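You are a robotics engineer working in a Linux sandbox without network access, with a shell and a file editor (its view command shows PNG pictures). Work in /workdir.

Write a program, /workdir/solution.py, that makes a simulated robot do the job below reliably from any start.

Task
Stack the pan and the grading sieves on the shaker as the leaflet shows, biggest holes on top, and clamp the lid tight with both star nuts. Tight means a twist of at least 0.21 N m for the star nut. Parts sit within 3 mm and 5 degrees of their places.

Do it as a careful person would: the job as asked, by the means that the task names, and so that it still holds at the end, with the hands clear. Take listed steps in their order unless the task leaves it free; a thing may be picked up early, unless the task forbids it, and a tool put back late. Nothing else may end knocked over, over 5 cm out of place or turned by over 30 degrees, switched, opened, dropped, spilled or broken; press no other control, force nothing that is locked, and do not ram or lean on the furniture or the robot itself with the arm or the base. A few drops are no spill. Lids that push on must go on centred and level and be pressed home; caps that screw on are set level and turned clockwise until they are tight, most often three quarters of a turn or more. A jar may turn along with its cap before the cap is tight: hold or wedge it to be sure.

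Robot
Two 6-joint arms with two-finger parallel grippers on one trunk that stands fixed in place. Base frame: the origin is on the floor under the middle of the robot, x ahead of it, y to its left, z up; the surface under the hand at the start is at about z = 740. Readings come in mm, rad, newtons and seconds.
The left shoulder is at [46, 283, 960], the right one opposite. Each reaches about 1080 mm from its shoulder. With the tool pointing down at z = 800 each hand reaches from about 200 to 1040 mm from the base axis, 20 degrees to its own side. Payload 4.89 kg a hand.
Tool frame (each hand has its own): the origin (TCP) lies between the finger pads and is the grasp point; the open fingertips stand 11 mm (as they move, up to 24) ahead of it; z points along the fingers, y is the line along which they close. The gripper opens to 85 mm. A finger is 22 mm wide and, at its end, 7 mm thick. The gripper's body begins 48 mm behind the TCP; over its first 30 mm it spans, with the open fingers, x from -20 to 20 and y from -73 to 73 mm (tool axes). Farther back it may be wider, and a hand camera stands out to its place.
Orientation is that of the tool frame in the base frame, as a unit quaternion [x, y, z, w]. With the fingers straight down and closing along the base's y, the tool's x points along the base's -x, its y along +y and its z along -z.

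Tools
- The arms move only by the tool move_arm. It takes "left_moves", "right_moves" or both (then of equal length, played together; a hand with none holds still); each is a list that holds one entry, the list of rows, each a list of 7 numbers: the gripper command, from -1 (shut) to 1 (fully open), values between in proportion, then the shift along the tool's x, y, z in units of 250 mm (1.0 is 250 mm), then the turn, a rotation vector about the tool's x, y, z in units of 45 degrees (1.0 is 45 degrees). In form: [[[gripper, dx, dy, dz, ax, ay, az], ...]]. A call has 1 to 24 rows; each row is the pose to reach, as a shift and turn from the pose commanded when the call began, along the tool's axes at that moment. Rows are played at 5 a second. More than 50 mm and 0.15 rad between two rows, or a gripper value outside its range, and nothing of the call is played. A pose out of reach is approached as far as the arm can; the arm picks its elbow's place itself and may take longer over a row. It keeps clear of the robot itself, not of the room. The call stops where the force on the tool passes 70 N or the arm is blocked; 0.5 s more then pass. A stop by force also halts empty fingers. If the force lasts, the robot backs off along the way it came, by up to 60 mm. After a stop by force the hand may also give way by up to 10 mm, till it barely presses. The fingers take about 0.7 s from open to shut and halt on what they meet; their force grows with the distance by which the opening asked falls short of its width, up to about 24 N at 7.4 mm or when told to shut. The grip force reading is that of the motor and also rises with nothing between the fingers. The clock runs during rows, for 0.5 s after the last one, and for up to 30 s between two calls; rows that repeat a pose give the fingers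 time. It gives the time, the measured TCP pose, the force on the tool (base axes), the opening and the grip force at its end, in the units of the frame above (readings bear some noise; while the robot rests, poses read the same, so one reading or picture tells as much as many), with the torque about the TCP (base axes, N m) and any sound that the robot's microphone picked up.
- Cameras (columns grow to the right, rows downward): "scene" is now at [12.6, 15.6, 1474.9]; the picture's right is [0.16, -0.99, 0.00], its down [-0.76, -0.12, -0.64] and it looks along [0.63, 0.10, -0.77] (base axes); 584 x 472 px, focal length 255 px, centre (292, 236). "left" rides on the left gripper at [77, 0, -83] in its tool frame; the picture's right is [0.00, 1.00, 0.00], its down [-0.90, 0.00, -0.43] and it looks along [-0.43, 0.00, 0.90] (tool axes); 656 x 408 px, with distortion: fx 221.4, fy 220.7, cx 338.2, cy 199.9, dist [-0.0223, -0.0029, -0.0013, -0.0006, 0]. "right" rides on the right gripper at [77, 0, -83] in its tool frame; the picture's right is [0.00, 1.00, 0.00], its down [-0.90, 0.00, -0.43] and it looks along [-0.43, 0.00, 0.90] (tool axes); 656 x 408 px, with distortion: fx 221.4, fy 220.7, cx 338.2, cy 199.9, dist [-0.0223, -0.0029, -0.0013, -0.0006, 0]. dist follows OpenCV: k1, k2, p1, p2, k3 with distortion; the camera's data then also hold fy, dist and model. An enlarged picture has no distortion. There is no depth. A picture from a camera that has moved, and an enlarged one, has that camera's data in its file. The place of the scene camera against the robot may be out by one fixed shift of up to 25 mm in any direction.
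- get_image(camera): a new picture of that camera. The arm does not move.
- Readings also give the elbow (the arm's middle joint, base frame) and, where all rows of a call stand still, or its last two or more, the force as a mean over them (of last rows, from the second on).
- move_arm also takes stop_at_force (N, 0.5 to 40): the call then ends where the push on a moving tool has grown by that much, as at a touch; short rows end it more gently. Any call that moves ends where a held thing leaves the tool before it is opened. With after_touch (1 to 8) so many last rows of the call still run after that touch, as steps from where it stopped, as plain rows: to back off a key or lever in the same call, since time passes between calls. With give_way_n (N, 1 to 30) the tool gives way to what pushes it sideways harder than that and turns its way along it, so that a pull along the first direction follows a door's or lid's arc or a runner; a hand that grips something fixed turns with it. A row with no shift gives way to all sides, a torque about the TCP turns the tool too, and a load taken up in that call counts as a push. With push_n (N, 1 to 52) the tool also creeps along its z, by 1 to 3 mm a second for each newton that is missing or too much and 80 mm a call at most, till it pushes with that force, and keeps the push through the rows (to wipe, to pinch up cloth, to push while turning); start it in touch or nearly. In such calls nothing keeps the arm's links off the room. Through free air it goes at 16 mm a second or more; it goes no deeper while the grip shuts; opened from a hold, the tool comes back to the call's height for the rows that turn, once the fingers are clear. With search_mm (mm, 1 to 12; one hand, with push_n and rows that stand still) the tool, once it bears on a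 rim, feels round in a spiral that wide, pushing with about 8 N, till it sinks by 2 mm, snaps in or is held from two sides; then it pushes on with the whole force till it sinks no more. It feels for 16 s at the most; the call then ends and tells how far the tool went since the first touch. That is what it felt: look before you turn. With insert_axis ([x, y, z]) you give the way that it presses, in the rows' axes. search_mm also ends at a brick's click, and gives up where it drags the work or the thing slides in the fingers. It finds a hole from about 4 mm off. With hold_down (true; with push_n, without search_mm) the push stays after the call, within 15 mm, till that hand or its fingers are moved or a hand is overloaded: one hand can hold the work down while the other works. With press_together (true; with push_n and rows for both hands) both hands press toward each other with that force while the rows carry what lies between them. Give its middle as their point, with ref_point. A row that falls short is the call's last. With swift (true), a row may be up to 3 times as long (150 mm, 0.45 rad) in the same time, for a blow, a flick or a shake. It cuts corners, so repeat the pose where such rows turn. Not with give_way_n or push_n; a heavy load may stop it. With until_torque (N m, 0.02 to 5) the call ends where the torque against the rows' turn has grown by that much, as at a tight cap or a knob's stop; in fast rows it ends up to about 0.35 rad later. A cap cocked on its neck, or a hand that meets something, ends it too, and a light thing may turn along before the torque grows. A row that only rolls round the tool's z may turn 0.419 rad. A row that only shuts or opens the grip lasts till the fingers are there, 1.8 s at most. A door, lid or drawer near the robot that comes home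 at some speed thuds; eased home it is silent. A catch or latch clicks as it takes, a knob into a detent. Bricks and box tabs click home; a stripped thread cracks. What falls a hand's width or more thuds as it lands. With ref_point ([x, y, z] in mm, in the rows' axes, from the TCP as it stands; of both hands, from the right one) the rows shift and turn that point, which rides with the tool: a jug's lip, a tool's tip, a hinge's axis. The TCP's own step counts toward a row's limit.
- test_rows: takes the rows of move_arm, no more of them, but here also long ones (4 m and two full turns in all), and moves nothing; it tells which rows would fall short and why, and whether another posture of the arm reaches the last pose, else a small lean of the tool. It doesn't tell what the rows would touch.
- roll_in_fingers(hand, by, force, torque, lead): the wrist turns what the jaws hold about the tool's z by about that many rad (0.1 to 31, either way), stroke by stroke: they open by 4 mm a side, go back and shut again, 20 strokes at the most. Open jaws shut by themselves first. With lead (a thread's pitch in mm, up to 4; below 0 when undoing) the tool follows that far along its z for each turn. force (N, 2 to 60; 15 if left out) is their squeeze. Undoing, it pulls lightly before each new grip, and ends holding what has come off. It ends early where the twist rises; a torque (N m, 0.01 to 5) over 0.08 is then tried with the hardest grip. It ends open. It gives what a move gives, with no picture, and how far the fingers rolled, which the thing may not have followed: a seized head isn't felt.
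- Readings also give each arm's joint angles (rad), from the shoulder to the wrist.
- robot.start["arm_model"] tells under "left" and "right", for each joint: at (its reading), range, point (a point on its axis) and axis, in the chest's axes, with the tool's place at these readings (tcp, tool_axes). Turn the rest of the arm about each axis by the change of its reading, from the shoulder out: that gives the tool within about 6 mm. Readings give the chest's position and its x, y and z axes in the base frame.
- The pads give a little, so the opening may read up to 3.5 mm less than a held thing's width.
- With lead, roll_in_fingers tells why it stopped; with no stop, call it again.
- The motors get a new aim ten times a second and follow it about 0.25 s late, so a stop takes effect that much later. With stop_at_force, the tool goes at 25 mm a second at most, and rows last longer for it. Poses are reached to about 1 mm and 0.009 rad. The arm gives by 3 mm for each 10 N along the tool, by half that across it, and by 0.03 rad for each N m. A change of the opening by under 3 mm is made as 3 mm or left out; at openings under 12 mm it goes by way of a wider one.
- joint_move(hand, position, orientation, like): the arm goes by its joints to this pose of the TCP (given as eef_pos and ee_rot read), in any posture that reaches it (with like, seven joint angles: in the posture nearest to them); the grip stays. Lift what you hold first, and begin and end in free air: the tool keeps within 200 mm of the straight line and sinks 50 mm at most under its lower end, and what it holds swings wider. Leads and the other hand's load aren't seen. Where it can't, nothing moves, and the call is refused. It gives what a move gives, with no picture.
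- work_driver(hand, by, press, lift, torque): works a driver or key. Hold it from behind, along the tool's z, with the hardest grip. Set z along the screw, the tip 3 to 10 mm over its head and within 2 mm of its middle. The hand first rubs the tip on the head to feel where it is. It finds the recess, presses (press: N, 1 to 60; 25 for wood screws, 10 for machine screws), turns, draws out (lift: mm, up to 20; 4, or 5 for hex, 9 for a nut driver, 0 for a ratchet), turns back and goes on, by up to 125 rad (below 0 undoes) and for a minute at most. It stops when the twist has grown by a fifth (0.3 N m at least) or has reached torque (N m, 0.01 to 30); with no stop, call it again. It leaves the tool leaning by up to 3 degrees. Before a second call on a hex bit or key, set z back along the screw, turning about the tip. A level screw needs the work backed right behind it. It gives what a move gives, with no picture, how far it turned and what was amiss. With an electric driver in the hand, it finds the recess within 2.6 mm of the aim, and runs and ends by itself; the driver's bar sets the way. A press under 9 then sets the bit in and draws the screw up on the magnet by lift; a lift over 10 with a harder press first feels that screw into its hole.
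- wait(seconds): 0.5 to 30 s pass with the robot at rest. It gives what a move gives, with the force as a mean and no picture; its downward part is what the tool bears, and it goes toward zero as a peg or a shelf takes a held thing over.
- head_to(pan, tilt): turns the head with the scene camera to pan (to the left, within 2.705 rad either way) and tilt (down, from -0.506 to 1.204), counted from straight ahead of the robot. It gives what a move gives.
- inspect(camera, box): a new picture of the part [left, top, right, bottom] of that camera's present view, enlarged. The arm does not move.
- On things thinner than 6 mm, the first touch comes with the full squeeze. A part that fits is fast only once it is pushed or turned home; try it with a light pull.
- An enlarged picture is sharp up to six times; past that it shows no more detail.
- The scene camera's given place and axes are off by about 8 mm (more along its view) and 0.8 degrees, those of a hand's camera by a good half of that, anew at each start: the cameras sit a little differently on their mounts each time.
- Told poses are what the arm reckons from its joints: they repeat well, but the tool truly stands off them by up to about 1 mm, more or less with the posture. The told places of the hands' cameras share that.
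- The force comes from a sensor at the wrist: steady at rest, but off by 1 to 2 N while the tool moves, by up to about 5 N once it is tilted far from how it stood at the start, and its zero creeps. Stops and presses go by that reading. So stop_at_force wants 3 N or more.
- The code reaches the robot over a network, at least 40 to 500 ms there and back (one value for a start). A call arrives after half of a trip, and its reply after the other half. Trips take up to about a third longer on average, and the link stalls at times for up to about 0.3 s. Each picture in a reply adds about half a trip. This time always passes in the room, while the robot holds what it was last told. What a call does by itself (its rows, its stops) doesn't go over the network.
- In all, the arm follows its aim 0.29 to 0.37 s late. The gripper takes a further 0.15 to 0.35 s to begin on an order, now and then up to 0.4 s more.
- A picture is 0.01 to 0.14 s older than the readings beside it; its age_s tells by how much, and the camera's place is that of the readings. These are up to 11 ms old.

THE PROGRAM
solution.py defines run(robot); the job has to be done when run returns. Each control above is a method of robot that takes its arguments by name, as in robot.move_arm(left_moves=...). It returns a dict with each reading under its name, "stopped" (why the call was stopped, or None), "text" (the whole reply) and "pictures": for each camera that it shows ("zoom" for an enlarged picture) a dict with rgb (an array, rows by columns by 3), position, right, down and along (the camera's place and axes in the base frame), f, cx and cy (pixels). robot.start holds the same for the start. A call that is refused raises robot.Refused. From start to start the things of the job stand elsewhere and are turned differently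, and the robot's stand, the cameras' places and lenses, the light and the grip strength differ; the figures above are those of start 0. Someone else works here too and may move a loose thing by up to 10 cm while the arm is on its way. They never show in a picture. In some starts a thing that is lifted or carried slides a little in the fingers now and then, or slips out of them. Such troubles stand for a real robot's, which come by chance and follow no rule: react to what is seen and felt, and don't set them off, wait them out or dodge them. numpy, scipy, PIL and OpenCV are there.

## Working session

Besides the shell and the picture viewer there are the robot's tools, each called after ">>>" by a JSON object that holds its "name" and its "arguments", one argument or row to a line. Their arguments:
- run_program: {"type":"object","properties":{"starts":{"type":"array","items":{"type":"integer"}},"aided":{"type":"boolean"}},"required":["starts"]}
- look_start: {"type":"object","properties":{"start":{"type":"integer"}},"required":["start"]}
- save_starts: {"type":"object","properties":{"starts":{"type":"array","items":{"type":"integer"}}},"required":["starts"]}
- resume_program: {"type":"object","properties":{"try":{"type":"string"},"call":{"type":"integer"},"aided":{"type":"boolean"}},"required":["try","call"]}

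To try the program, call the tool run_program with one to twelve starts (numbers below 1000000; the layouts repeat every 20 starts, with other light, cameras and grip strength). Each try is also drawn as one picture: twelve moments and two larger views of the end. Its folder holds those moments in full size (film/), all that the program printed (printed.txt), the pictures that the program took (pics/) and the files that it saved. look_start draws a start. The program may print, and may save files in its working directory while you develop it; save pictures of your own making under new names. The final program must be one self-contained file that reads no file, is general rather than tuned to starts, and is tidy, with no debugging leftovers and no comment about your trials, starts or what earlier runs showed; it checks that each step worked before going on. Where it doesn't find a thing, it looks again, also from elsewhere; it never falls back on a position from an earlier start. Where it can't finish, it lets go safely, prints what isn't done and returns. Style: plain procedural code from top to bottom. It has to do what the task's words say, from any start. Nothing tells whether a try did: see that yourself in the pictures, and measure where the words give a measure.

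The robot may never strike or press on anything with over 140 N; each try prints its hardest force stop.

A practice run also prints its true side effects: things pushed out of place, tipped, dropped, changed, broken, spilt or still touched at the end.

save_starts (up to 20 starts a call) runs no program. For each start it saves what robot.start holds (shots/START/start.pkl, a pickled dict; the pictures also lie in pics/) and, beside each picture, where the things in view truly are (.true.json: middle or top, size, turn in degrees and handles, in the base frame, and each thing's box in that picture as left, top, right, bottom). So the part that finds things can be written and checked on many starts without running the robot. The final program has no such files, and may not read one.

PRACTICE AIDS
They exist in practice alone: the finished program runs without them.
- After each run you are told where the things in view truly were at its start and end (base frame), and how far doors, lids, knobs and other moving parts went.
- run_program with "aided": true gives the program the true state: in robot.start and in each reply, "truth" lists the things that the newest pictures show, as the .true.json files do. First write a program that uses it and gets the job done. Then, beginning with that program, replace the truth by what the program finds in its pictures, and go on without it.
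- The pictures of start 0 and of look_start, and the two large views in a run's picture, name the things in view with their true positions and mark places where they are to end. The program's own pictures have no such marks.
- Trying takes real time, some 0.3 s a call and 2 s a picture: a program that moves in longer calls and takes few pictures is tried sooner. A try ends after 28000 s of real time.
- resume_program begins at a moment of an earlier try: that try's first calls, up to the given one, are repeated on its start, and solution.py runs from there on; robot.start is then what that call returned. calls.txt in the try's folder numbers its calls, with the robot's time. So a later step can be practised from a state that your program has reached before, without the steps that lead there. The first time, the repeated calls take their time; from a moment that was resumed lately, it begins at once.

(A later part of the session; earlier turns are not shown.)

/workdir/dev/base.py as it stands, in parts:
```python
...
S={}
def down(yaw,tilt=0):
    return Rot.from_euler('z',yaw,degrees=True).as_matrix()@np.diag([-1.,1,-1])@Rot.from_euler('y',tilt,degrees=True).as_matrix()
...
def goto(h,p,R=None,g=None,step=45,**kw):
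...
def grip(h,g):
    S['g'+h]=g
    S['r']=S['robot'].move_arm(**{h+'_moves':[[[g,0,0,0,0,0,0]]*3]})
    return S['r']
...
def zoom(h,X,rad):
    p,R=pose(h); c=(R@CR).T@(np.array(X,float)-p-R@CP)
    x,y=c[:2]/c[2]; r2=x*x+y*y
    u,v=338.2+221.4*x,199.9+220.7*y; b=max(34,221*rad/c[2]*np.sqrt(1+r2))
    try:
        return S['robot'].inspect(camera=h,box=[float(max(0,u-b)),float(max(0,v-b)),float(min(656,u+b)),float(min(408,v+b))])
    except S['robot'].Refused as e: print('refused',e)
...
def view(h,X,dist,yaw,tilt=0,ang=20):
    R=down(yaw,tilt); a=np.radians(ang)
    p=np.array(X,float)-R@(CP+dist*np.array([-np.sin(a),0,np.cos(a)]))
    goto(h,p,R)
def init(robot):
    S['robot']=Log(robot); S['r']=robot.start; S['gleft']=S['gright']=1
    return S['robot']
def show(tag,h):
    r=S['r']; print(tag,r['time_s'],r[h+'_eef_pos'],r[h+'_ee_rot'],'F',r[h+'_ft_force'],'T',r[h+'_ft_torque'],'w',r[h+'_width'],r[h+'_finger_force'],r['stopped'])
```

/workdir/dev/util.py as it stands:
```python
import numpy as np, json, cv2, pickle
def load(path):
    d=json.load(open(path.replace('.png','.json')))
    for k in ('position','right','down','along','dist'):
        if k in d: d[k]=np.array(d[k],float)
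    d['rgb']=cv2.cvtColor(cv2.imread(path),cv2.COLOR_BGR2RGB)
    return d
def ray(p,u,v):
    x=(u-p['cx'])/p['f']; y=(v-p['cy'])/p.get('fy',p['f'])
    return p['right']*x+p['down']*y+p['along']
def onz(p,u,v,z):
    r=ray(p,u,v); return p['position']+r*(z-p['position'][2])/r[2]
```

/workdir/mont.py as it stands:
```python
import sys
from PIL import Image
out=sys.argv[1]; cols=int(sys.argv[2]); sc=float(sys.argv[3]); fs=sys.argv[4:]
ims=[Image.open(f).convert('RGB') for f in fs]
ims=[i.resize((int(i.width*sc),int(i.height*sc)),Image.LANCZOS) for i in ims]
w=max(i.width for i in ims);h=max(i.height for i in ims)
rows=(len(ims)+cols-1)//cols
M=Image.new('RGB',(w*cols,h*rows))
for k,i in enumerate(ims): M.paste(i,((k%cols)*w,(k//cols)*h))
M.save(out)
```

View /tmp/a.png

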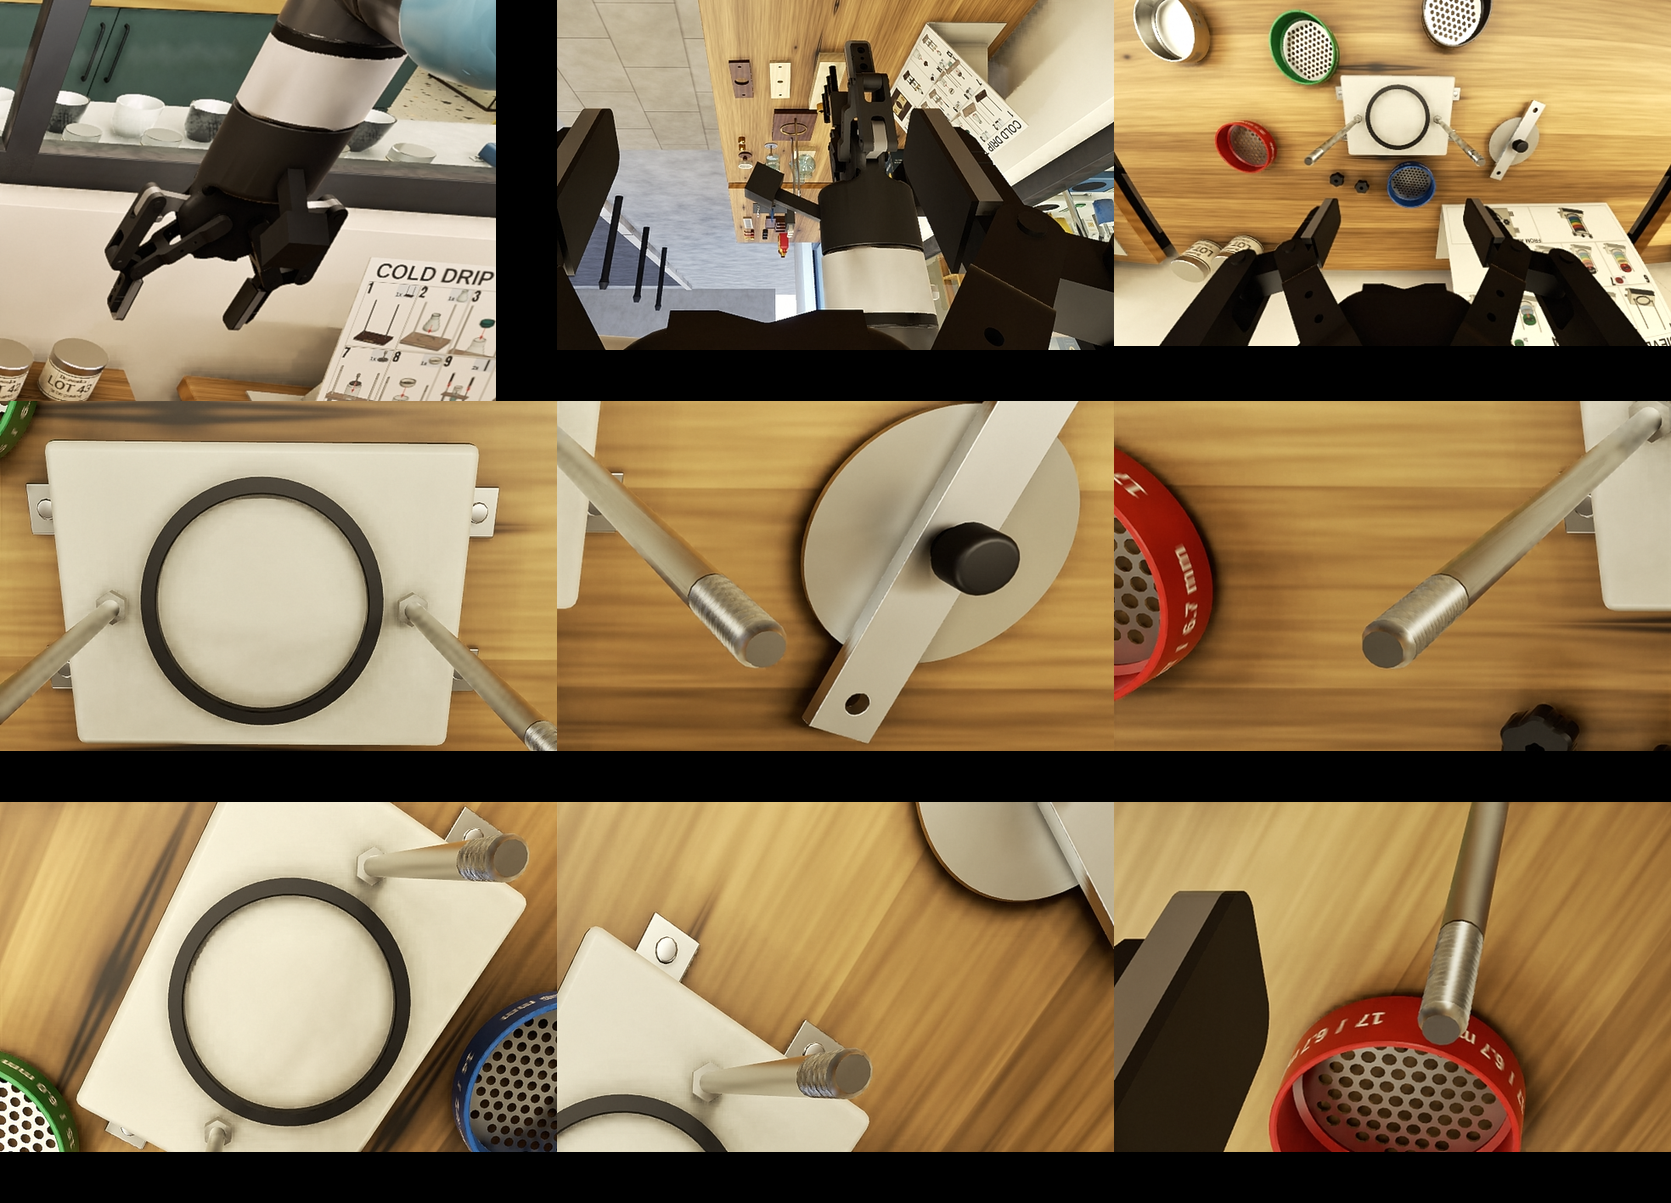

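View /tmp/b.png

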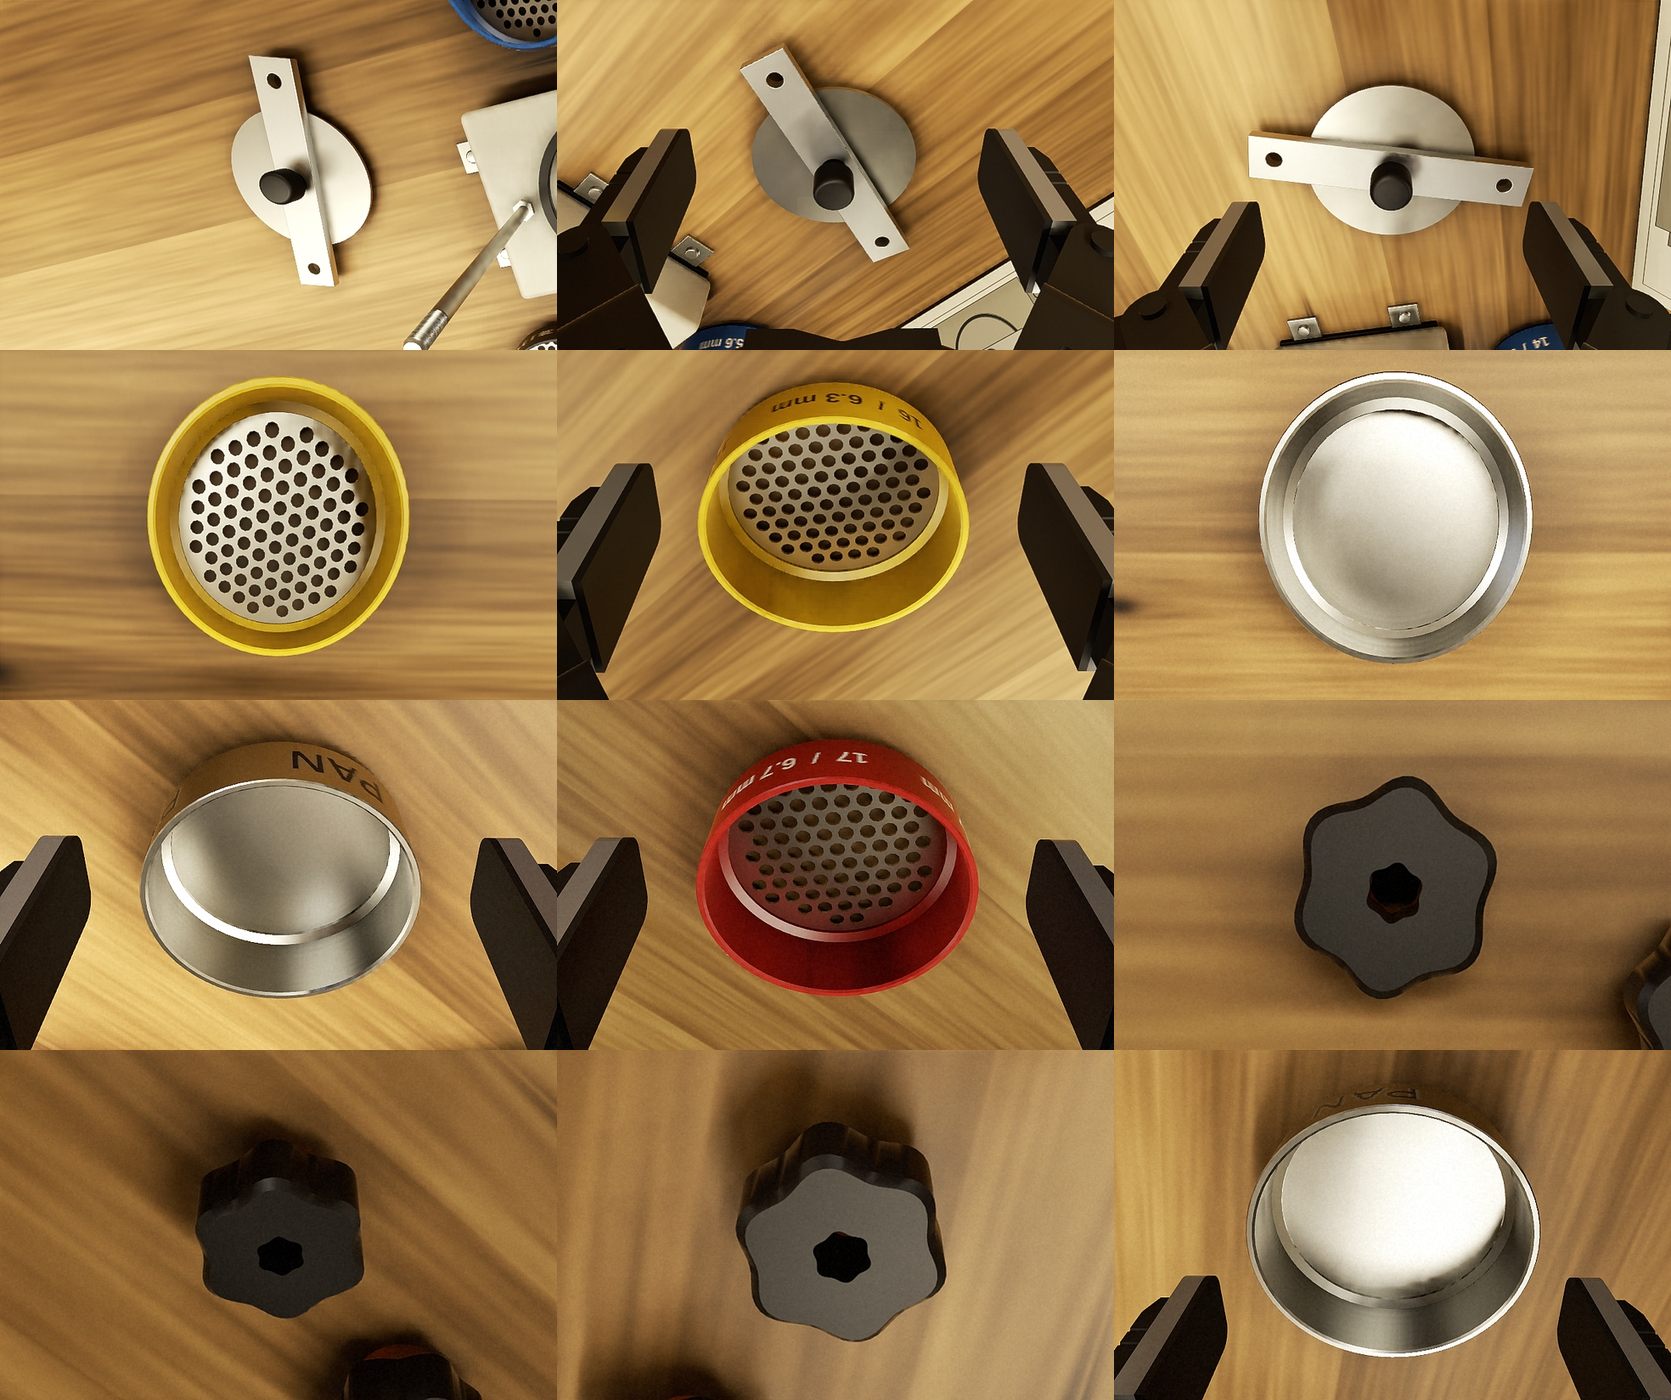

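```bash
cd /workdir; cat >> dev/util.py <<'EOF'
import glob, os
from scipy.spatial.transform import Rotation as Rot
def loadrun(run):
    d=glob.glob(f'/workdir/runs/{run}*')[0]
    log=[json.loads(l) for l in open(d+'/log.jsonl')]
    fs=[f for f in sorted(glob.glob(d+'/pics/*.png')) if not os.path.basename(f).startswith('000')]
    out=[]; last=None; k=0
    for e in log:
        if 'left_eef_pos' in e['r']: last=e['r']
        if e['name'] in('inspect','get_image'):
            p=load(fs[k]); p['file']=os.path.basename(fs[k])[:3]; k+=1; p['cam']=e['kw']['camera']; p['r']=last; p['kw']=e['kw']; p['truth']=e['r'].get('truth'); out.append(p)
    return out,log
EOF
python3 -c "
import sys; sys.path.insert(0,'dev')
from util import *
np.set_printoptions(suppress=True,linewidth=200)
P,log=loadrun('003')
am=log[0]['r']['arm_model']
def fk(h,q):
    m=am[h]; p=np.array(m['tcp']); R=np.array(m['tool_axes']).T
    for j in range(6,-1,-1):
        if j==2: continue
        Q=Rot.from_rotvec(np.array(m['axis'][j])*(q[j]-m['at'][j])).as_matrix(); p=m['point'][j]+Q@(p-m['point'][j]); R=Q@R
    return p,R
CR=np.array([[0,1,0],[-.9028,0,-.43],[-.43,0,.9028]]).T
prev=None
for p in P:
    h=p['cam']
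    if h=='scene': continue
    r=p['r']; R=Rot.from_quat(r[h+'_ee_rot']).as_matrix(); C=np.array([p['right'],p['down'],p['along']]).T
    f,Rf=fk(h,r[h+'_joint angles'])
    if r is prev and int(p['file'])>17: continue
    prev=r
    print(p['file'],h,(R.T@(p['position']-r[h+'_eef_pos'])).round(1),(p['position']-r[h+'_eef_pos']-C@CR.T@[77,0,-83]).round(1),(Rot.from_matrix(R.T@C@CR.T).as_rotvec()*1000).round(1),(f+r['chest position']-r[h+'_eef_pos']).round(1),np.round(p['kw'].get('box',0),1),p['f'],p['cx'],p['cy'],p['rgb'].shape[:2])
"
```

```text
003 left [ 77.2  -0.3 -83.6] [-0.4  0.5  0.3] [-0.1  1.4  1.1] [-0.2 -0.3 -0.5] [289.1 179.1 462.2 352.2] 513.2 238.3 48.5 (412, 656)
007 left [ 77.1   0.8 -83.3] [-0.1  0.9  0.3] [-2.5  0.4  1.5] [-0.8 -0.3  0.2] 0 221.4 338.2 199.9 (408, 656)
008 left [ 77.1   0.8 -83.4] [-0.1  0.9  0.4] [-2.5  0.3  1.5] [-0.8 -0.3  0.2] [285.1  76.6 393.4 184.9] 832.1 323.6 468.0 (412, 656)
009 left [ 77.1   0.8 -83.4] [-0.1  0.9  0.4] [-2.5  0.3  1.5] [-0.8 -0.3  0.2] [409.7 137.9 486.  214.2] 1176.5 -260.7 333.8 (412, 656)
010 left [ 77.1   0.8 -83.4] [-0.1  0.9  0.4] [-2.5  0.3  1.5] [-0.8 -0.3  0.2] [193.1 137.  269.  212.9] 1184.2 905.4 340.2 (412, 656)
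013 left [ 77.3   0.3 -83.6] [0.  0.4 0.5] [-0.6  1.2  1.5] [-0.4 -0.1  0.2] 0 221.4 338.2 199.9 (408, 656)
014 left [ 77.3   0.3 -83.6] [0.  0.4 0.5] [-0.6  1.2  1.3] [-0.4 -0.1  0.2] [283.8  76.4 392.1 184.7] 832.1 328.6 468.7 (412, 656)
015 left [ 77.3   0.3 -83.6] [0.  0.4 0.5] [-0.6  1.2  1.2] [-0.4 -0.1  0.2] [353.8  16.1 454.2 116.5] 869.4 63.7 740.5 (412, 656)
016 left [ 77.3   0.3 -83.6] [0.  0.4 0.5] [-0.7  1.1  1.2] [-0.4 -0.1  0.2] [257.7 216.4 325.7 284.4] 1321.8 607.3 -98.8 (412, 656)
018 left [ 77.3  -0.4 -83.4] [-0.3  0.5  0.4] [ 1.8  0.  -0.3] [-0.3 -0.1 -0.4] 0 221.4 338.2 199.9 (408, 656)
025 left [ 76.4  -0.3 -83.2] [-0.5  0.7  0.3] [ 0.7 -0.8  2.1] [-0.2  0.1 -0.3] 0 221.4 338.2 199.9 (408, 656)
031 left [ 76.6  -0.3 -83.2] [-0.3  0.7  0.3] [ 1.5 -0.9  2.1] [-0.3 -0.2  0.6] [104.3  61.7 260.8 218.1] 558.2 732.9 363.3 (412, 656)
034 left [ 77.6   0.1 -83.5] [-0.5  0.5  0.4] [-1.3  1.1  1.9] [-0.6  0.5  0.2] [250.4 168.2 426.2 344.1] 508.6 327.3 73.1 (412, 656)
036 left [ 77.3  -0.1 -83.5] [-0.1  0.5  0.4] [-0.   2.3  1.3] [ 0.1 -0.  -0.2] [241.8 121.8 434.9 315. ] 465.1 327.3 165.3 (412, 656)
039 left [ 77.3   0.4 -83.1] [-0.2  0.6  0.2] [-1.1 -0.7 -0.6] [ 0.1  0.3 -0.1] [249.8  27.2 430.9 208.2] 493.4 322.5 392.8 (412, 656)
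041 left [ 77.2   0.1 -83.3] [-0.1  0.3  0.2] [-1.   1.3  0.7] [ 0.3 -0.   0.1] [267.9 188.2 407.2 327.5] 644.5 329.5 34.1 (412, 656)
044 left [ 77.2  -0.8 -83.3] [-0.7  0.4  0.2] [-0.2  0.9  0. ] [-0.6  0.  -0.2] [257.3 136.3 417.7 296.7] 562.1 329.6 162.5 (412, 656)
048 right [ 77.3  -1.9 -83.6] [-0.3 -2.   0.6] [-0.7  0.3  1.8] [ 0.1 -0.1  0.4] 0 221.4 338.2 199.9 (408, 656)
053 right [ 78.8  -0.2 -83.3] [-0.5 -1.6  0.4] [-0.1 -1.4  1.3] [-0.7  0.  -0. ] 0 221.4 338.2 199.9 (408, 656)
059 right [ 78.3   1.6 -83.6] [-0.7 -1.7  0.8] [ 0.8 -1.9  1.5] [-0.7  0.1 -1. ] 0 221.4 338.2 199.9 (408, 656)
066 right [ 75.3  -1.3 -83.3] [-0.3 -2.   0.3] [-0.4  0.6  0. ] [0.4 0.3 0.3] 0 221.4 338.2 199.9 (408, 656)
073 right [ 77.3  -2.1 -83.5] [-0.4 -1.9  0.5] [-1.8  0.7 -0.2] [-0.2 -1.1  0.5] [246.   25.7 428.2 207.9] 490.2 330.0 393.5 (412, 656)
075 right [ 78.7  -0.9 -83.3] [-0.5 -1.9  0.4] [-0.4 -0.8  1.3] [0.  0.1 0.2] [268.5 187.2 407.6 326.3] 645.5 328.1 37.0 (412, 656)
078 right [ 79.    1.  -83.3] [-0.8 -2.   0.4] [-0.5 -2.4 -0.3] [-0.3  0.5  0.2] [258.7 137.7 419.3 298.3] 561.4 325.7 158.7 (412, 656)
081 right [ 77.3  -2.  -83.4] [-0.3 -1.9  0.5] [-1.8 -0.5  1.5] [-0.2 -0.3 -0.3] [247.3  29.8 428.2 210.7] 494.3 328.5 387.2 (412, 656)
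083 right [ 78.6  -0.8 -83.4] [-0.4 -1.7  0.5] [-1.1 -1.   2.6] [0.4 0.5 0.1] [268.7 186.4 408.1 325.8] 644.1 327.0 39.3 (412, 656)
086 right [ 78.9   0.7 -83.3] [-0.3 -1.8  0.5] [-0.3 -2.2  1.4] [-0.2  0.6  0.1] [257.4 138.3 418.  298.9] 561.4 329.0 157.1 (412, 656)
088 right [ 77.3  -2.1 -83.6] [-0.4 -2.1  0.5] [-0.2  0.3 -0.2] [0.3 0.2 1.3] [299.9  79.2 374.3 153.6] 1209.3 333.6 664.9 (412, 656)
091 right [ 78.4  -0.9 -83.5] [-0.2 -1.6  0.6] [-0.3 -1.3  1.3] [-0.3  0.2 -0.4] [304.4 223.1 372.4 291.1] 1323.7 326.7 -139.1 (412, 656)
093 right [ 78.5   0.9 -83.3] [-0.6 -1.5  0.4] [-0.9 -1.4  1.9] [-0.6  0.9  0.4] [303.5 183.4 371.5 251.4] 1333.5 332.2 99.5 (412, 656)
```

```bash
cd /workdir; cat > dev/ba.py <<'EOF'
import sys; sys.path.insert(0,'/workdir/dev')
from util import *
from scipy.optimize import least_squares
from scipy import ndimage as ndi
np.set_printoptions(suppress=True,linewidth=200,precision=3)
def cam(p,m):
    C=np.array([p['right'],p['down'],p['along']]).T; C=Rot.from_matrix(C).as_matrix()
    return p['position']+C@m[:3], C@Rot.from_rotvec(m[3:]/1000).as_matrix()
def proj(p,m,X):
    o,C=cam(p,m); c=(X-o)@C
    return c[...,:2]/c[...,2:]*p['f']+[p['cx']-.5,p['cy']-.5]
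def circ(c,r,a): return np.stack([c[0]+r*np.cos(a),c[1]+r*np.sin(a),c[2]+0*a],-1)
def ringedges(p):
    g=cv2.cvtColor(p['rgb'],cv2.COLOR_RGB2GRAY).astype(np.float32)
    c=proj(p,np.zeros(6),np.array([660,95,780.])); a=np.linspace(0,2*np.pi,180,endpoint=False)
    rr=np.arange(80,180,.25)
    U=c[0]+np.cos(a)[:,None]*rr; V=c[1]+np.sin(a)[:,None]*rr
    pr=ndi.map_coordinates(g,[V,U],order=1); d=ndi.gaussian_filter1d(pr,4,axis=1,order=1)
    i=d.argmin(1); o=d.argmax(1); k=np.arange(180)
    return np.stack([U[k,i],V[k,i]],1),np.stack([U[k,o],V[k,o]],1)
def back(p,m,uv,z):
    o,C=cam(p,m); d=np.c_[(uv-[p['cx']-.5,p['cy']-.5])/p['f'],np.ones(len(uv))]@C.T
    return o+d*((z-o[2])/d[:,2:])
def rres(p,m,E,c,Ri,Ro,h):
    f=lambda uv,z: np.linalg.norm(back(p,m,uv,z)[:,:2]-c[:2],axis=1)
    return np.r_[np.maximum(f(E[0],c[2]),f(E[0],c[2]-h))-Ri, np.minimum(f(E[1],c[2]),f(E[1],c[2]-h))-Ro]
if __name__=='__main__':
    P,log=loadrun('003'); D={p['file']:p for p in P}
    for hand,ids in (('left',('008','014','019','026')),('right',('049','054','060','067'))):
        E=[ringedges(D[i]) for i in ids]
        def res(x):
            return np.concatenate([rres(D[i],x[:6],e,x[6:9],*x[9:12]) for i,e in zip(ids,E)]+[x[:3]/30,x[3:6]/100])
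        s=least_squares(res,np.r_[np.zeros(6),660,95,780,48,56,3],loss='soft_l1',f_scale=.2)
        print(hand,s.x,np.std(s.fun))
        x=s.x
        for i,e in zip(ids,E):
            s=least_squares(lambda c:rres(D[i],x[:6],e,c,*x[9:12]),x[6:9],loss='soft_l1',f_scale=.2); print(i,s.x-x[6:9],np.std(s.fun))
EOF
python3 dev/ba.py; cd runs/003_start0/pics; python3 /workdir/mont.py /tmp/a.png 4 0.6 020_zoom.png 021_zoom.png 027_zoom.png 028_zoom.png 050_zoom.png 051_zoom.png 055_zoom.png 056_zoom.png 061_zoom.png 062_zoom.png 068_zoom.png 069_zoom.png
```

```text
left [    5.628 -1770.623  3833.158  -329.172    -4.365  -609.242   670.305    93.244 -3122.915     3.108     3.037     0.754] 3.9734109548525836
008 [ 0.459  0.094 -0.701] 0.3448561197919625
014 [-0.038 -0.183 -0.802] 0.2970468289896435
019 [ 2.342  3.622 14.73 ] 0.022398191131247858
026 [ 0.043  0.347 -0.338] 0.322403079638801
right [   0.015   50.479    3.343    1.566    0.083    0.102  659.373   92.997 1132.116    0.263    0.264    0.   ] 0.04841700064792057
049 [-0.012  0.049 -0.038] 8.518643806440526e-05
054 [ 0.01  -0.022  0.141] 8.525056702682821e-05
060 [-0.013 -0.031  0.161] 8.524734694720898e-05
067 [ 0.045 -0.034 -0.276] 8.523728181770601e-05
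```

View /tmp/a.png

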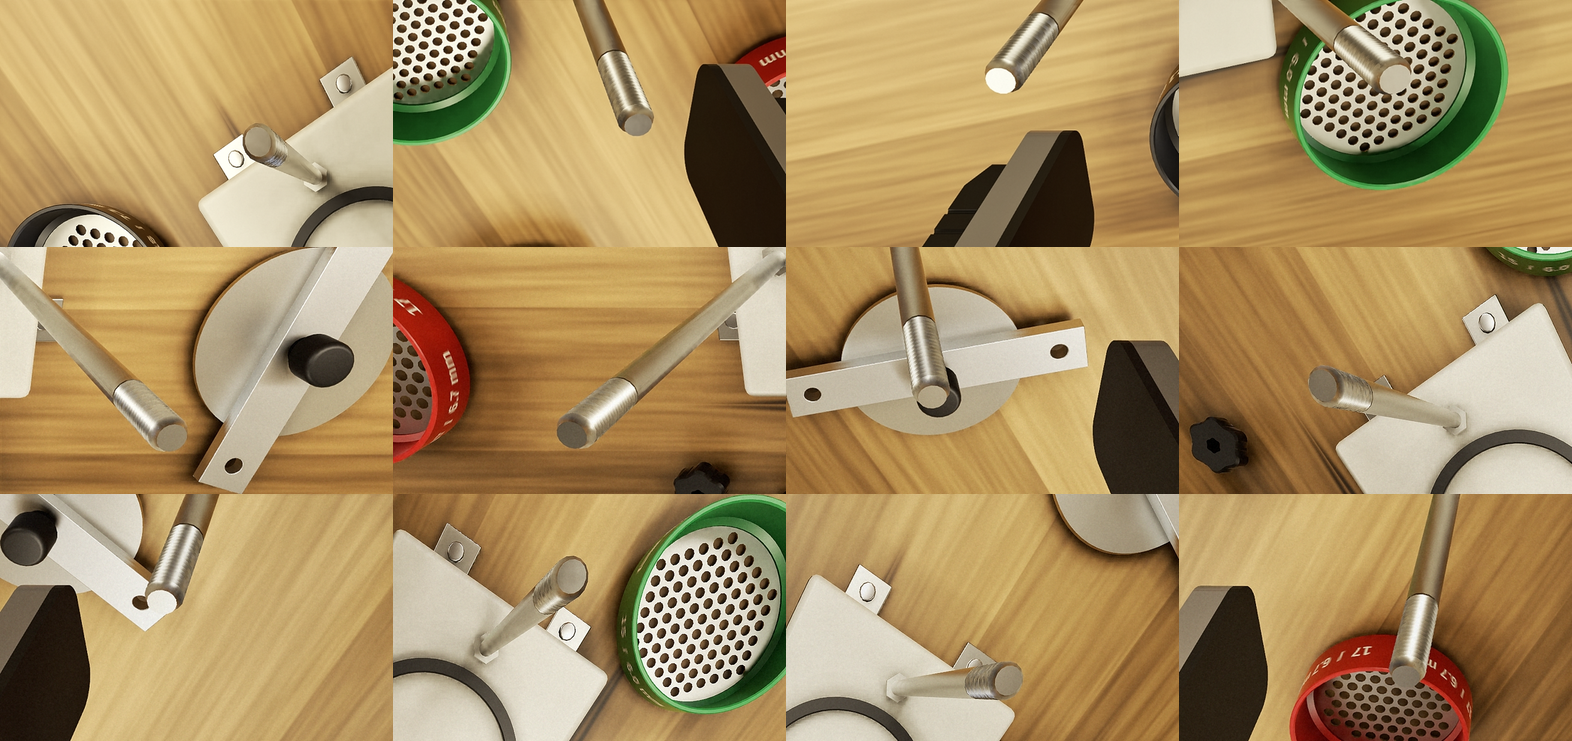

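```bash
cd /workdir; cat dev/base.py > solution.py; cat >> solution.py <<'EOF'
def w2g(w): return w/42.5-1
def run(robot):
    robot=init(robot)
    C=np.array([660,93,780.]); P=[[660,163,977],[660,23,977]]
    for h,sg in (('left',1),('right',-1)):
        for yaw,tilt,ang,d in ((0,0,8,335),(0,0,35,420),(0,-20,25,480),(-50,0,0,430),(-90,0,25,360),(-90,-25,15,400),(-140,0,3,330),(-160,0,25,400),(-60,25,25,350),(60,0,20,350)):
            view(h,C,d,yaw*sg,tilt,ang); show('v',h)
            zoom(h,C,70)
            if (yaw,ang) in ((0,8),(-90,25),(-140,3),(0,35)): zoom(h,P[0],22); zoom(h,P[1],22)
        goto(h,[500,330*sg,1080],down(0))
    # side views
    V=np.array([420,150,1100.])
    goto('right',[420,-120,1030],down(-90,0))
    goto('right',[420,-20,1010],down(-90,80)); show('cam','right')
    for X,yaw,w,z in (([378,386-50],0,24,779),([723,331],-17,50,784),([827,9],-37,45,767)):
        goto('left',[*X,1060],down(yaw),w2g(w))
        goto('left',[*X,z+40]); goto('left',[*X,z],stop_at_force=8); show('down','left')
        zoom('left',[*X,760],90)
        grip('left',-1); show('grip','left')
        zoom('left',[*X,760],90); robot.get_image(camera='left')
        goto('left',[*X,1060]); S['r']=robot.wait(seconds=1); show('up','left')
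        goto('left',V+[0,60,0],down(0)); robot.get_image(camera='left')
        zoom('right',V+[0,60 if w>30 else 110,-20],30 if w==45 else 65)
        goto('left',[*X,1060],down(yaw))
        goto('left',[*X,z+10]); goto('left',[*X,z-3],stop_at_force=4); show('put','left')
        grip('left',w2g(w)); goto('left',[*X,1060]); S['r']=robot.wait(seconds=1); show('free','left')
EOF
```

```text
(no output)
```

>>> {"name": "run_program", "arguments": {
  "starts": [0],
  "aided": true
}}

```text
start 0: the program ran to its end; ended at 146 s after 115 calls; force stops 0; side effects: none; picture: runs/004_start0/film.png
truly, at the start (base frame, mm): catch pan middle [524.0, -284.0, 757.0], turned 66.0 degrees; grading sieve middle [818.0, 119.0, 757.0], turned 83.0 degrees; grading sieve middle [563.0, -63.0, 757.0], turned 108.0 degrees; grading sieve middle [378.0, 386.0, 757.0], turned 173.0 degrees; grading sieve middle [732.0, -218.0, 757.0], turned 21.0 degrees; grading sieve middle [506.0, 179.0, 757.0], turned 75.0 degrees; clamp lid middle [723.0, 331.0, 760.0], turned -17.0 degrees; star nut middle [809.0, -45.0, 750.0], turned -9.0 degrees; star nut middle [827.0, 9.0, 750.0], turned -97.0 degrees
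truly, at the end (base frame, mm): catch pan middle [524.0, -284.0, 757.0], turned 66.0 degrees; grading sieve middle [818.0, 119.0, 757.0], turned 83.0 degrees; grading sieve middle [563.0, -63.0, 757.0], turned 108.0 degrees; grading sieve middle [380.0, 387.0, 757.0], turned 172.0 degrees; grading sieve middle [732.0, -218.0, 757.0], turned 21.0 degrees; grading sieve middle [506.0, 179.0, 757.0], turned 75.0 degrees; clamp lid middle [723.0, 332.0, 760.0], turned -22.0 degrees; star nut middle [809.0, -45.0, 750.0], turned -9.0 degrees; star nut middle [827.0, 9.0, 750.0], turned -97.0 degrees; leaflet middle [976.0, 408.0, 873.0], turned -90.0 degrees
7, 0.03] w 85.1 0.1 None
down 74.0 [378.0, 336.5, 779.7] [0.0, 1.0, -0.001, -0.002] F [-0.2, -0.3, 1.0] T [0.03, -0.01, 0.03] w 24.0 0.0 None
grip 76.1 [378.0, 336.3, 778.6] [0.0, 1.0, -0.001, -0.002] F [0.1, -0.1, 1.1] T [0.02, 0.0, 0.01] w 4.0 20.4 None
up 80.9 [376.5, 335.3, 1060.1] [0.0, 1.0, -0.002, -0.002] F [0.1, -0.1, -0.7] T [-0.04, 0.05, -0.01] w 4.0 20.4 None
STOPPED stopped in row 3 (left hand): the force on the tool changed by as much as was asked; the commanded pose now lies on the row's line, as far along as the tool got
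put 89.6 [378.1, 336.7, 778.3] [0.004, 1.0, 0.002, 0.002] F [0.0, 0.0, 1.0] T [-0.04, 0.05, 0.02] w 4.0 20.4 stopped in row 3 (left hand): the force on the tool changed by as much as was asked; the commanded pose now lies on the row's line, as far along as the tool got
free 95.7 [378.1, 336.6, 1060.1] [0.004, 1.0, 0.002, 0.002] F [0.2, 0.0, 0.3] T [-0.01, 0.05, -0.01] w 24.0 0.1 None
down 103.7 [722.8, 330.7, 784.0] [0.147, 0.989, 0.001, 0.0] F [0.2, -0.5, 1.6] T [0.08, 0.03, 0.0] w 49.9 0.0 None
grip 106.0 [722.8, 330.7, 784.0] [0.147, 0.989, 0.0, 0.0] F [-0.2, -0.7, 1.3] T [0.03, 0.03, -0.01] w 24.0 24.1 None
up 110.8 [723.4, 331.5, 1060.5] [0.147, 0.989, 0.0, 0.0] F [0.9, -0.3, -1.3] T [0.04, 0.13, -0.03] w 24.0 23.9 None
STOPPED stopped in row 2 (left hand): the force on the tool changed by as much as was asked; the commanded pose now lies on the row's line, as far along as the tool got
put 120.7 [722.6, 330.8, 786.0] [0.145, 0.989, 0.001, 0.003] F [0.0, -0.7, -1.2] T [0.1, 0.01, 0.0] w 23.7 23.5 stopped in row 2 (left hand): the force on the tool changed by as much as was asked; the commanded pose now lies on the row's line, as far along as the tool got
free 127.2 [722.8, 330.9, 1059.9] [0.145, 0.989, 0.0, 0.004] F [1.0, 0.0, 0.5] T [0.01, 0.15, -0.01] w 49.9 0.1 None
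down 130.9 [768.4, 201.3, 1060.6] [0.229, 0.973, -0.028, 0.009] F [1.1, 27.7, 0.5] T [-2.21, 0.15, -0.72] w 44.5 0.1 None
grip 133.1 [769.3, 199.2, 1060.1] [0.228, 0.973, -0.019, 0.004] F [2.8, 22.1, 0.6] T [-1.51, 0.25, -0.61] w 0.0 20.1 None
up 136.3 [769.3, 199.2, 1060.2] [0.228, 0.973, -0.019, 0.004] F [2.7, 21.7, 0.9] T [-1.45, 0.25, -0.61] w 0.0 19.3 None
refused 464.9112500688355 is not a number from 0 to 408
put 140.8 [768.0, 200.1, 1060.6] [0.228, 0.974, -0.018, 0.003] F [4.6, 20.9, 1.1] T [-1.34, 0.37, -0.52] w 0.0 19.2 None
free 145.7 [768.2, 201.1, 1055.9] [0.228, 0.974, -0.018, 0.003] F [5.8, 24.8, -7.1] T [-1.48, 0.16, -0.58] w 43.5 0.0 None
```

```bash
cd /workdir; cut -c1-220 runs/004_start0/printed.txt | head -26; ls runs/004_start0/pics/*.png | tail -16 | xargs -n1 basename | tr '\n' ' '; python3 mont.py /tmp/a.png 3 0.85 $(ls runs/004_start0/pics/*.png | tail -14 | head -10)
```

```text
v 2.6 [690.1, 93.2, 1028.6] [0.0, 1.0, 0.001, -0.001] F [-0.5, -0.4, 0.7] T [0.05, -0.05, -0.01] w 85.1 0.0 None
v 5.5 [496.7, 92.6, 1040.9] [0.0, 1.0, 0.001, -0.001] F [0.5, 0.4, 0.4] T [-0.05, 0.09, -0.02] w 85.1 0.0 None
v 8.3 [420.8, 93.2, 1067.7] [0.0, 0.985, -0.003, 0.173] F [0.4, -0.2, 0.7] T [0.02, 0.07, 0.0] w 85.1 0.0 None
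v 11.1 [709.6, 34.9, 1127.6] [0.423, 0.906, 0.003, 0.0] F [0.2, 0.5, 0.5] T [-0.09, 0.03, -0.01] w 85.1 0.1 None
v 13.6 [659.5, 167.4, 1022.8] [0.707, 0.708, -0.002, 0.003] F [0.9, -0.2, 0.4] T [0.04, 0.12, 0.01] w 85.1 0.2 None
v 16.3 [659.9, 245.3, 1044.6] [0.69, 0.691, -0.152, 0.154] F [-1.3, -1.0, 0.8] T [0.16, -0.12, 0.06] w 85.1 0.0 None
v 19.2 [613.9, 54.6, 1025.7] [0.94, 0.34, 0.001, -0.001] F [0.0, -0.1, 0.7] T [0.02, 0.02, -0.01] w 85.1 0.0 None
v 21.9 [746.4, 125.2, 1058.3] [0.984, 0.176, -0.003, -0.002] F [0.0, -0.2, 0.4] T [0.02, 0.01, 0.0] w 85.1 0.1 None
v 26.0 [677.2, 62.9, 1023.0] [0.487, 0.846, 0.109, -0.185] F [2.9, 0.4, -0.1] T [0.0, 0.4, 0.16] w 85.1 0.0 None
v 30.7 [639.0, 56.3, 1026.1] [-0.498, 0.867, -0.001, -0.003] F [-0.1, 0.0, 0.7] T [0.0, 0.0, 0.0] w 85.1 0.1 None
v 36.9 [690.2, 93.3, 1028.4] [0.0, 1.0, 0.0, 0.0] F [-0.5, -0.2, 0.3] T [0.03, -0.07, 0.01] w 85.1 0.0 None
v 39.9 [496.3, 92.8, 1041.4] [0.0, 1.0, 0.0, 0.0] F [-0.1, 0.1, 0.0] T [0.01, -0.02, 0.01] w 85.1 0.1 None
v 42.5 [421.3, 92.8, 1068.1] [-0.001, 0.985, -0.001, 0.174] F [-1.0, 0.3, 1.1] T [-0.02, -0.06, 0.01] w 85.1 0.0 None
v 45.2 [677.9, 143.1, 1118.6] [-0.38, 0.925, 0.004, 0.022] F [-0.5, -0.3, 0.4] T [0.03, -0.05, 0.02] w 85.1 0.1 None
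v 47.9 [659.2, 17.8, 1024.0] [-0.706, 0.708, -0.003, 0.002] F [-0.6, -0.2, 0.1] T [0.03, -0.08, 0.02] w 85.1 0.0 None
v 50.6 [660.1, -59.2, 1044.1] [-0.689, 0.692, 0.153, 0.152] F [-0.4, 0.5, 1.0] T [-0.15, -0.05, -0.03] w 85.1 0.1 None
v 53.5 [613.5, 131.6, 1026.4] [0.941, -0.34, 0.0, 0.001] F [-0.3, -0.3, 0.1] T [0.07, -0.04, 0.0] w 85.1 0.0 None
v 56.3 [746.3, 61.2, 1059.0] [0.984, -0.175, 0.0, -0.001] F [-0.4, 0.2, -0.2] T [-0.03, -0.06, 0.02] w 85.1 0.0 None
v 58.5 [718.8, 84.9, 1044.3] [0.869, -0.486, 0.048, 0.078] F [-0.3, 0.2, 0.4] T [-0.01, -0.03, 0.02] w 85.1 0.0 None
v 63.0 [678.1, 107.7, 1035.7] [0.967, 0.247, 0.032, 0.058] F [-0.2, -0.2, 0.2] T [0.01, -0.02, 0.02] w 85.1 0.1 None
cam 66.3 [671.0, 105.2, 1035.5] [0.967, 0.247, 0.038, 0.057] F [-0.6, 0.2, 0.5] T [0.0, -0.07, 0.03] w 85.1 0.1 None
down 74.0 [378.0, 336.5, 779.7] [0.0, 1.0, -0.001, -0.002] F [-0.2, -0.3, 1.0] T [0.03, -0.01, 0.03] w 24.0 0.0 None
grip 76.1 [378.0, 336.3, 778.6] [0.0, 1.0, -0.001, -0.002] F [0.1, -0.1, 1.1] T [0.02, 0.0, 0.01] w 4.0 20.4 None
up 80.9 [376.5, 335.3, 1060.1] [0.0, 1.0, -0.002, -0.002] F [0.1, -0.1, -0.7] T [-0.04, 0.05, -0.01] w 4.0 20.4 None
STOPPED stopped in row 3 (left hand): the force on the tool changed by as much as was asked; the commanded pose now lies on the row's line, as far along as the tool got
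put 89.6 [378.1, 336.7, 778.3] [0.004, 1.0, 0.002, 0.002] F [0.0, 0.0, 1.0] T [-0.04, 0.05, 0.02] w 4.0 20.4 stopped in row 3 (left hand): the force on the tool changed by as much as was asked; the commanded pose now lie
065_zoom.png 068_zoom.png 077_zoom.png 079_zoom.png 081_left.png 086_left.png 087_zoom.png 100_zoom.png 102_zoom.png 103_left.png 109_left.png 110_zoom.png 122_zoom.png 124_zoom.png 125_left.png 130_left.png 
```

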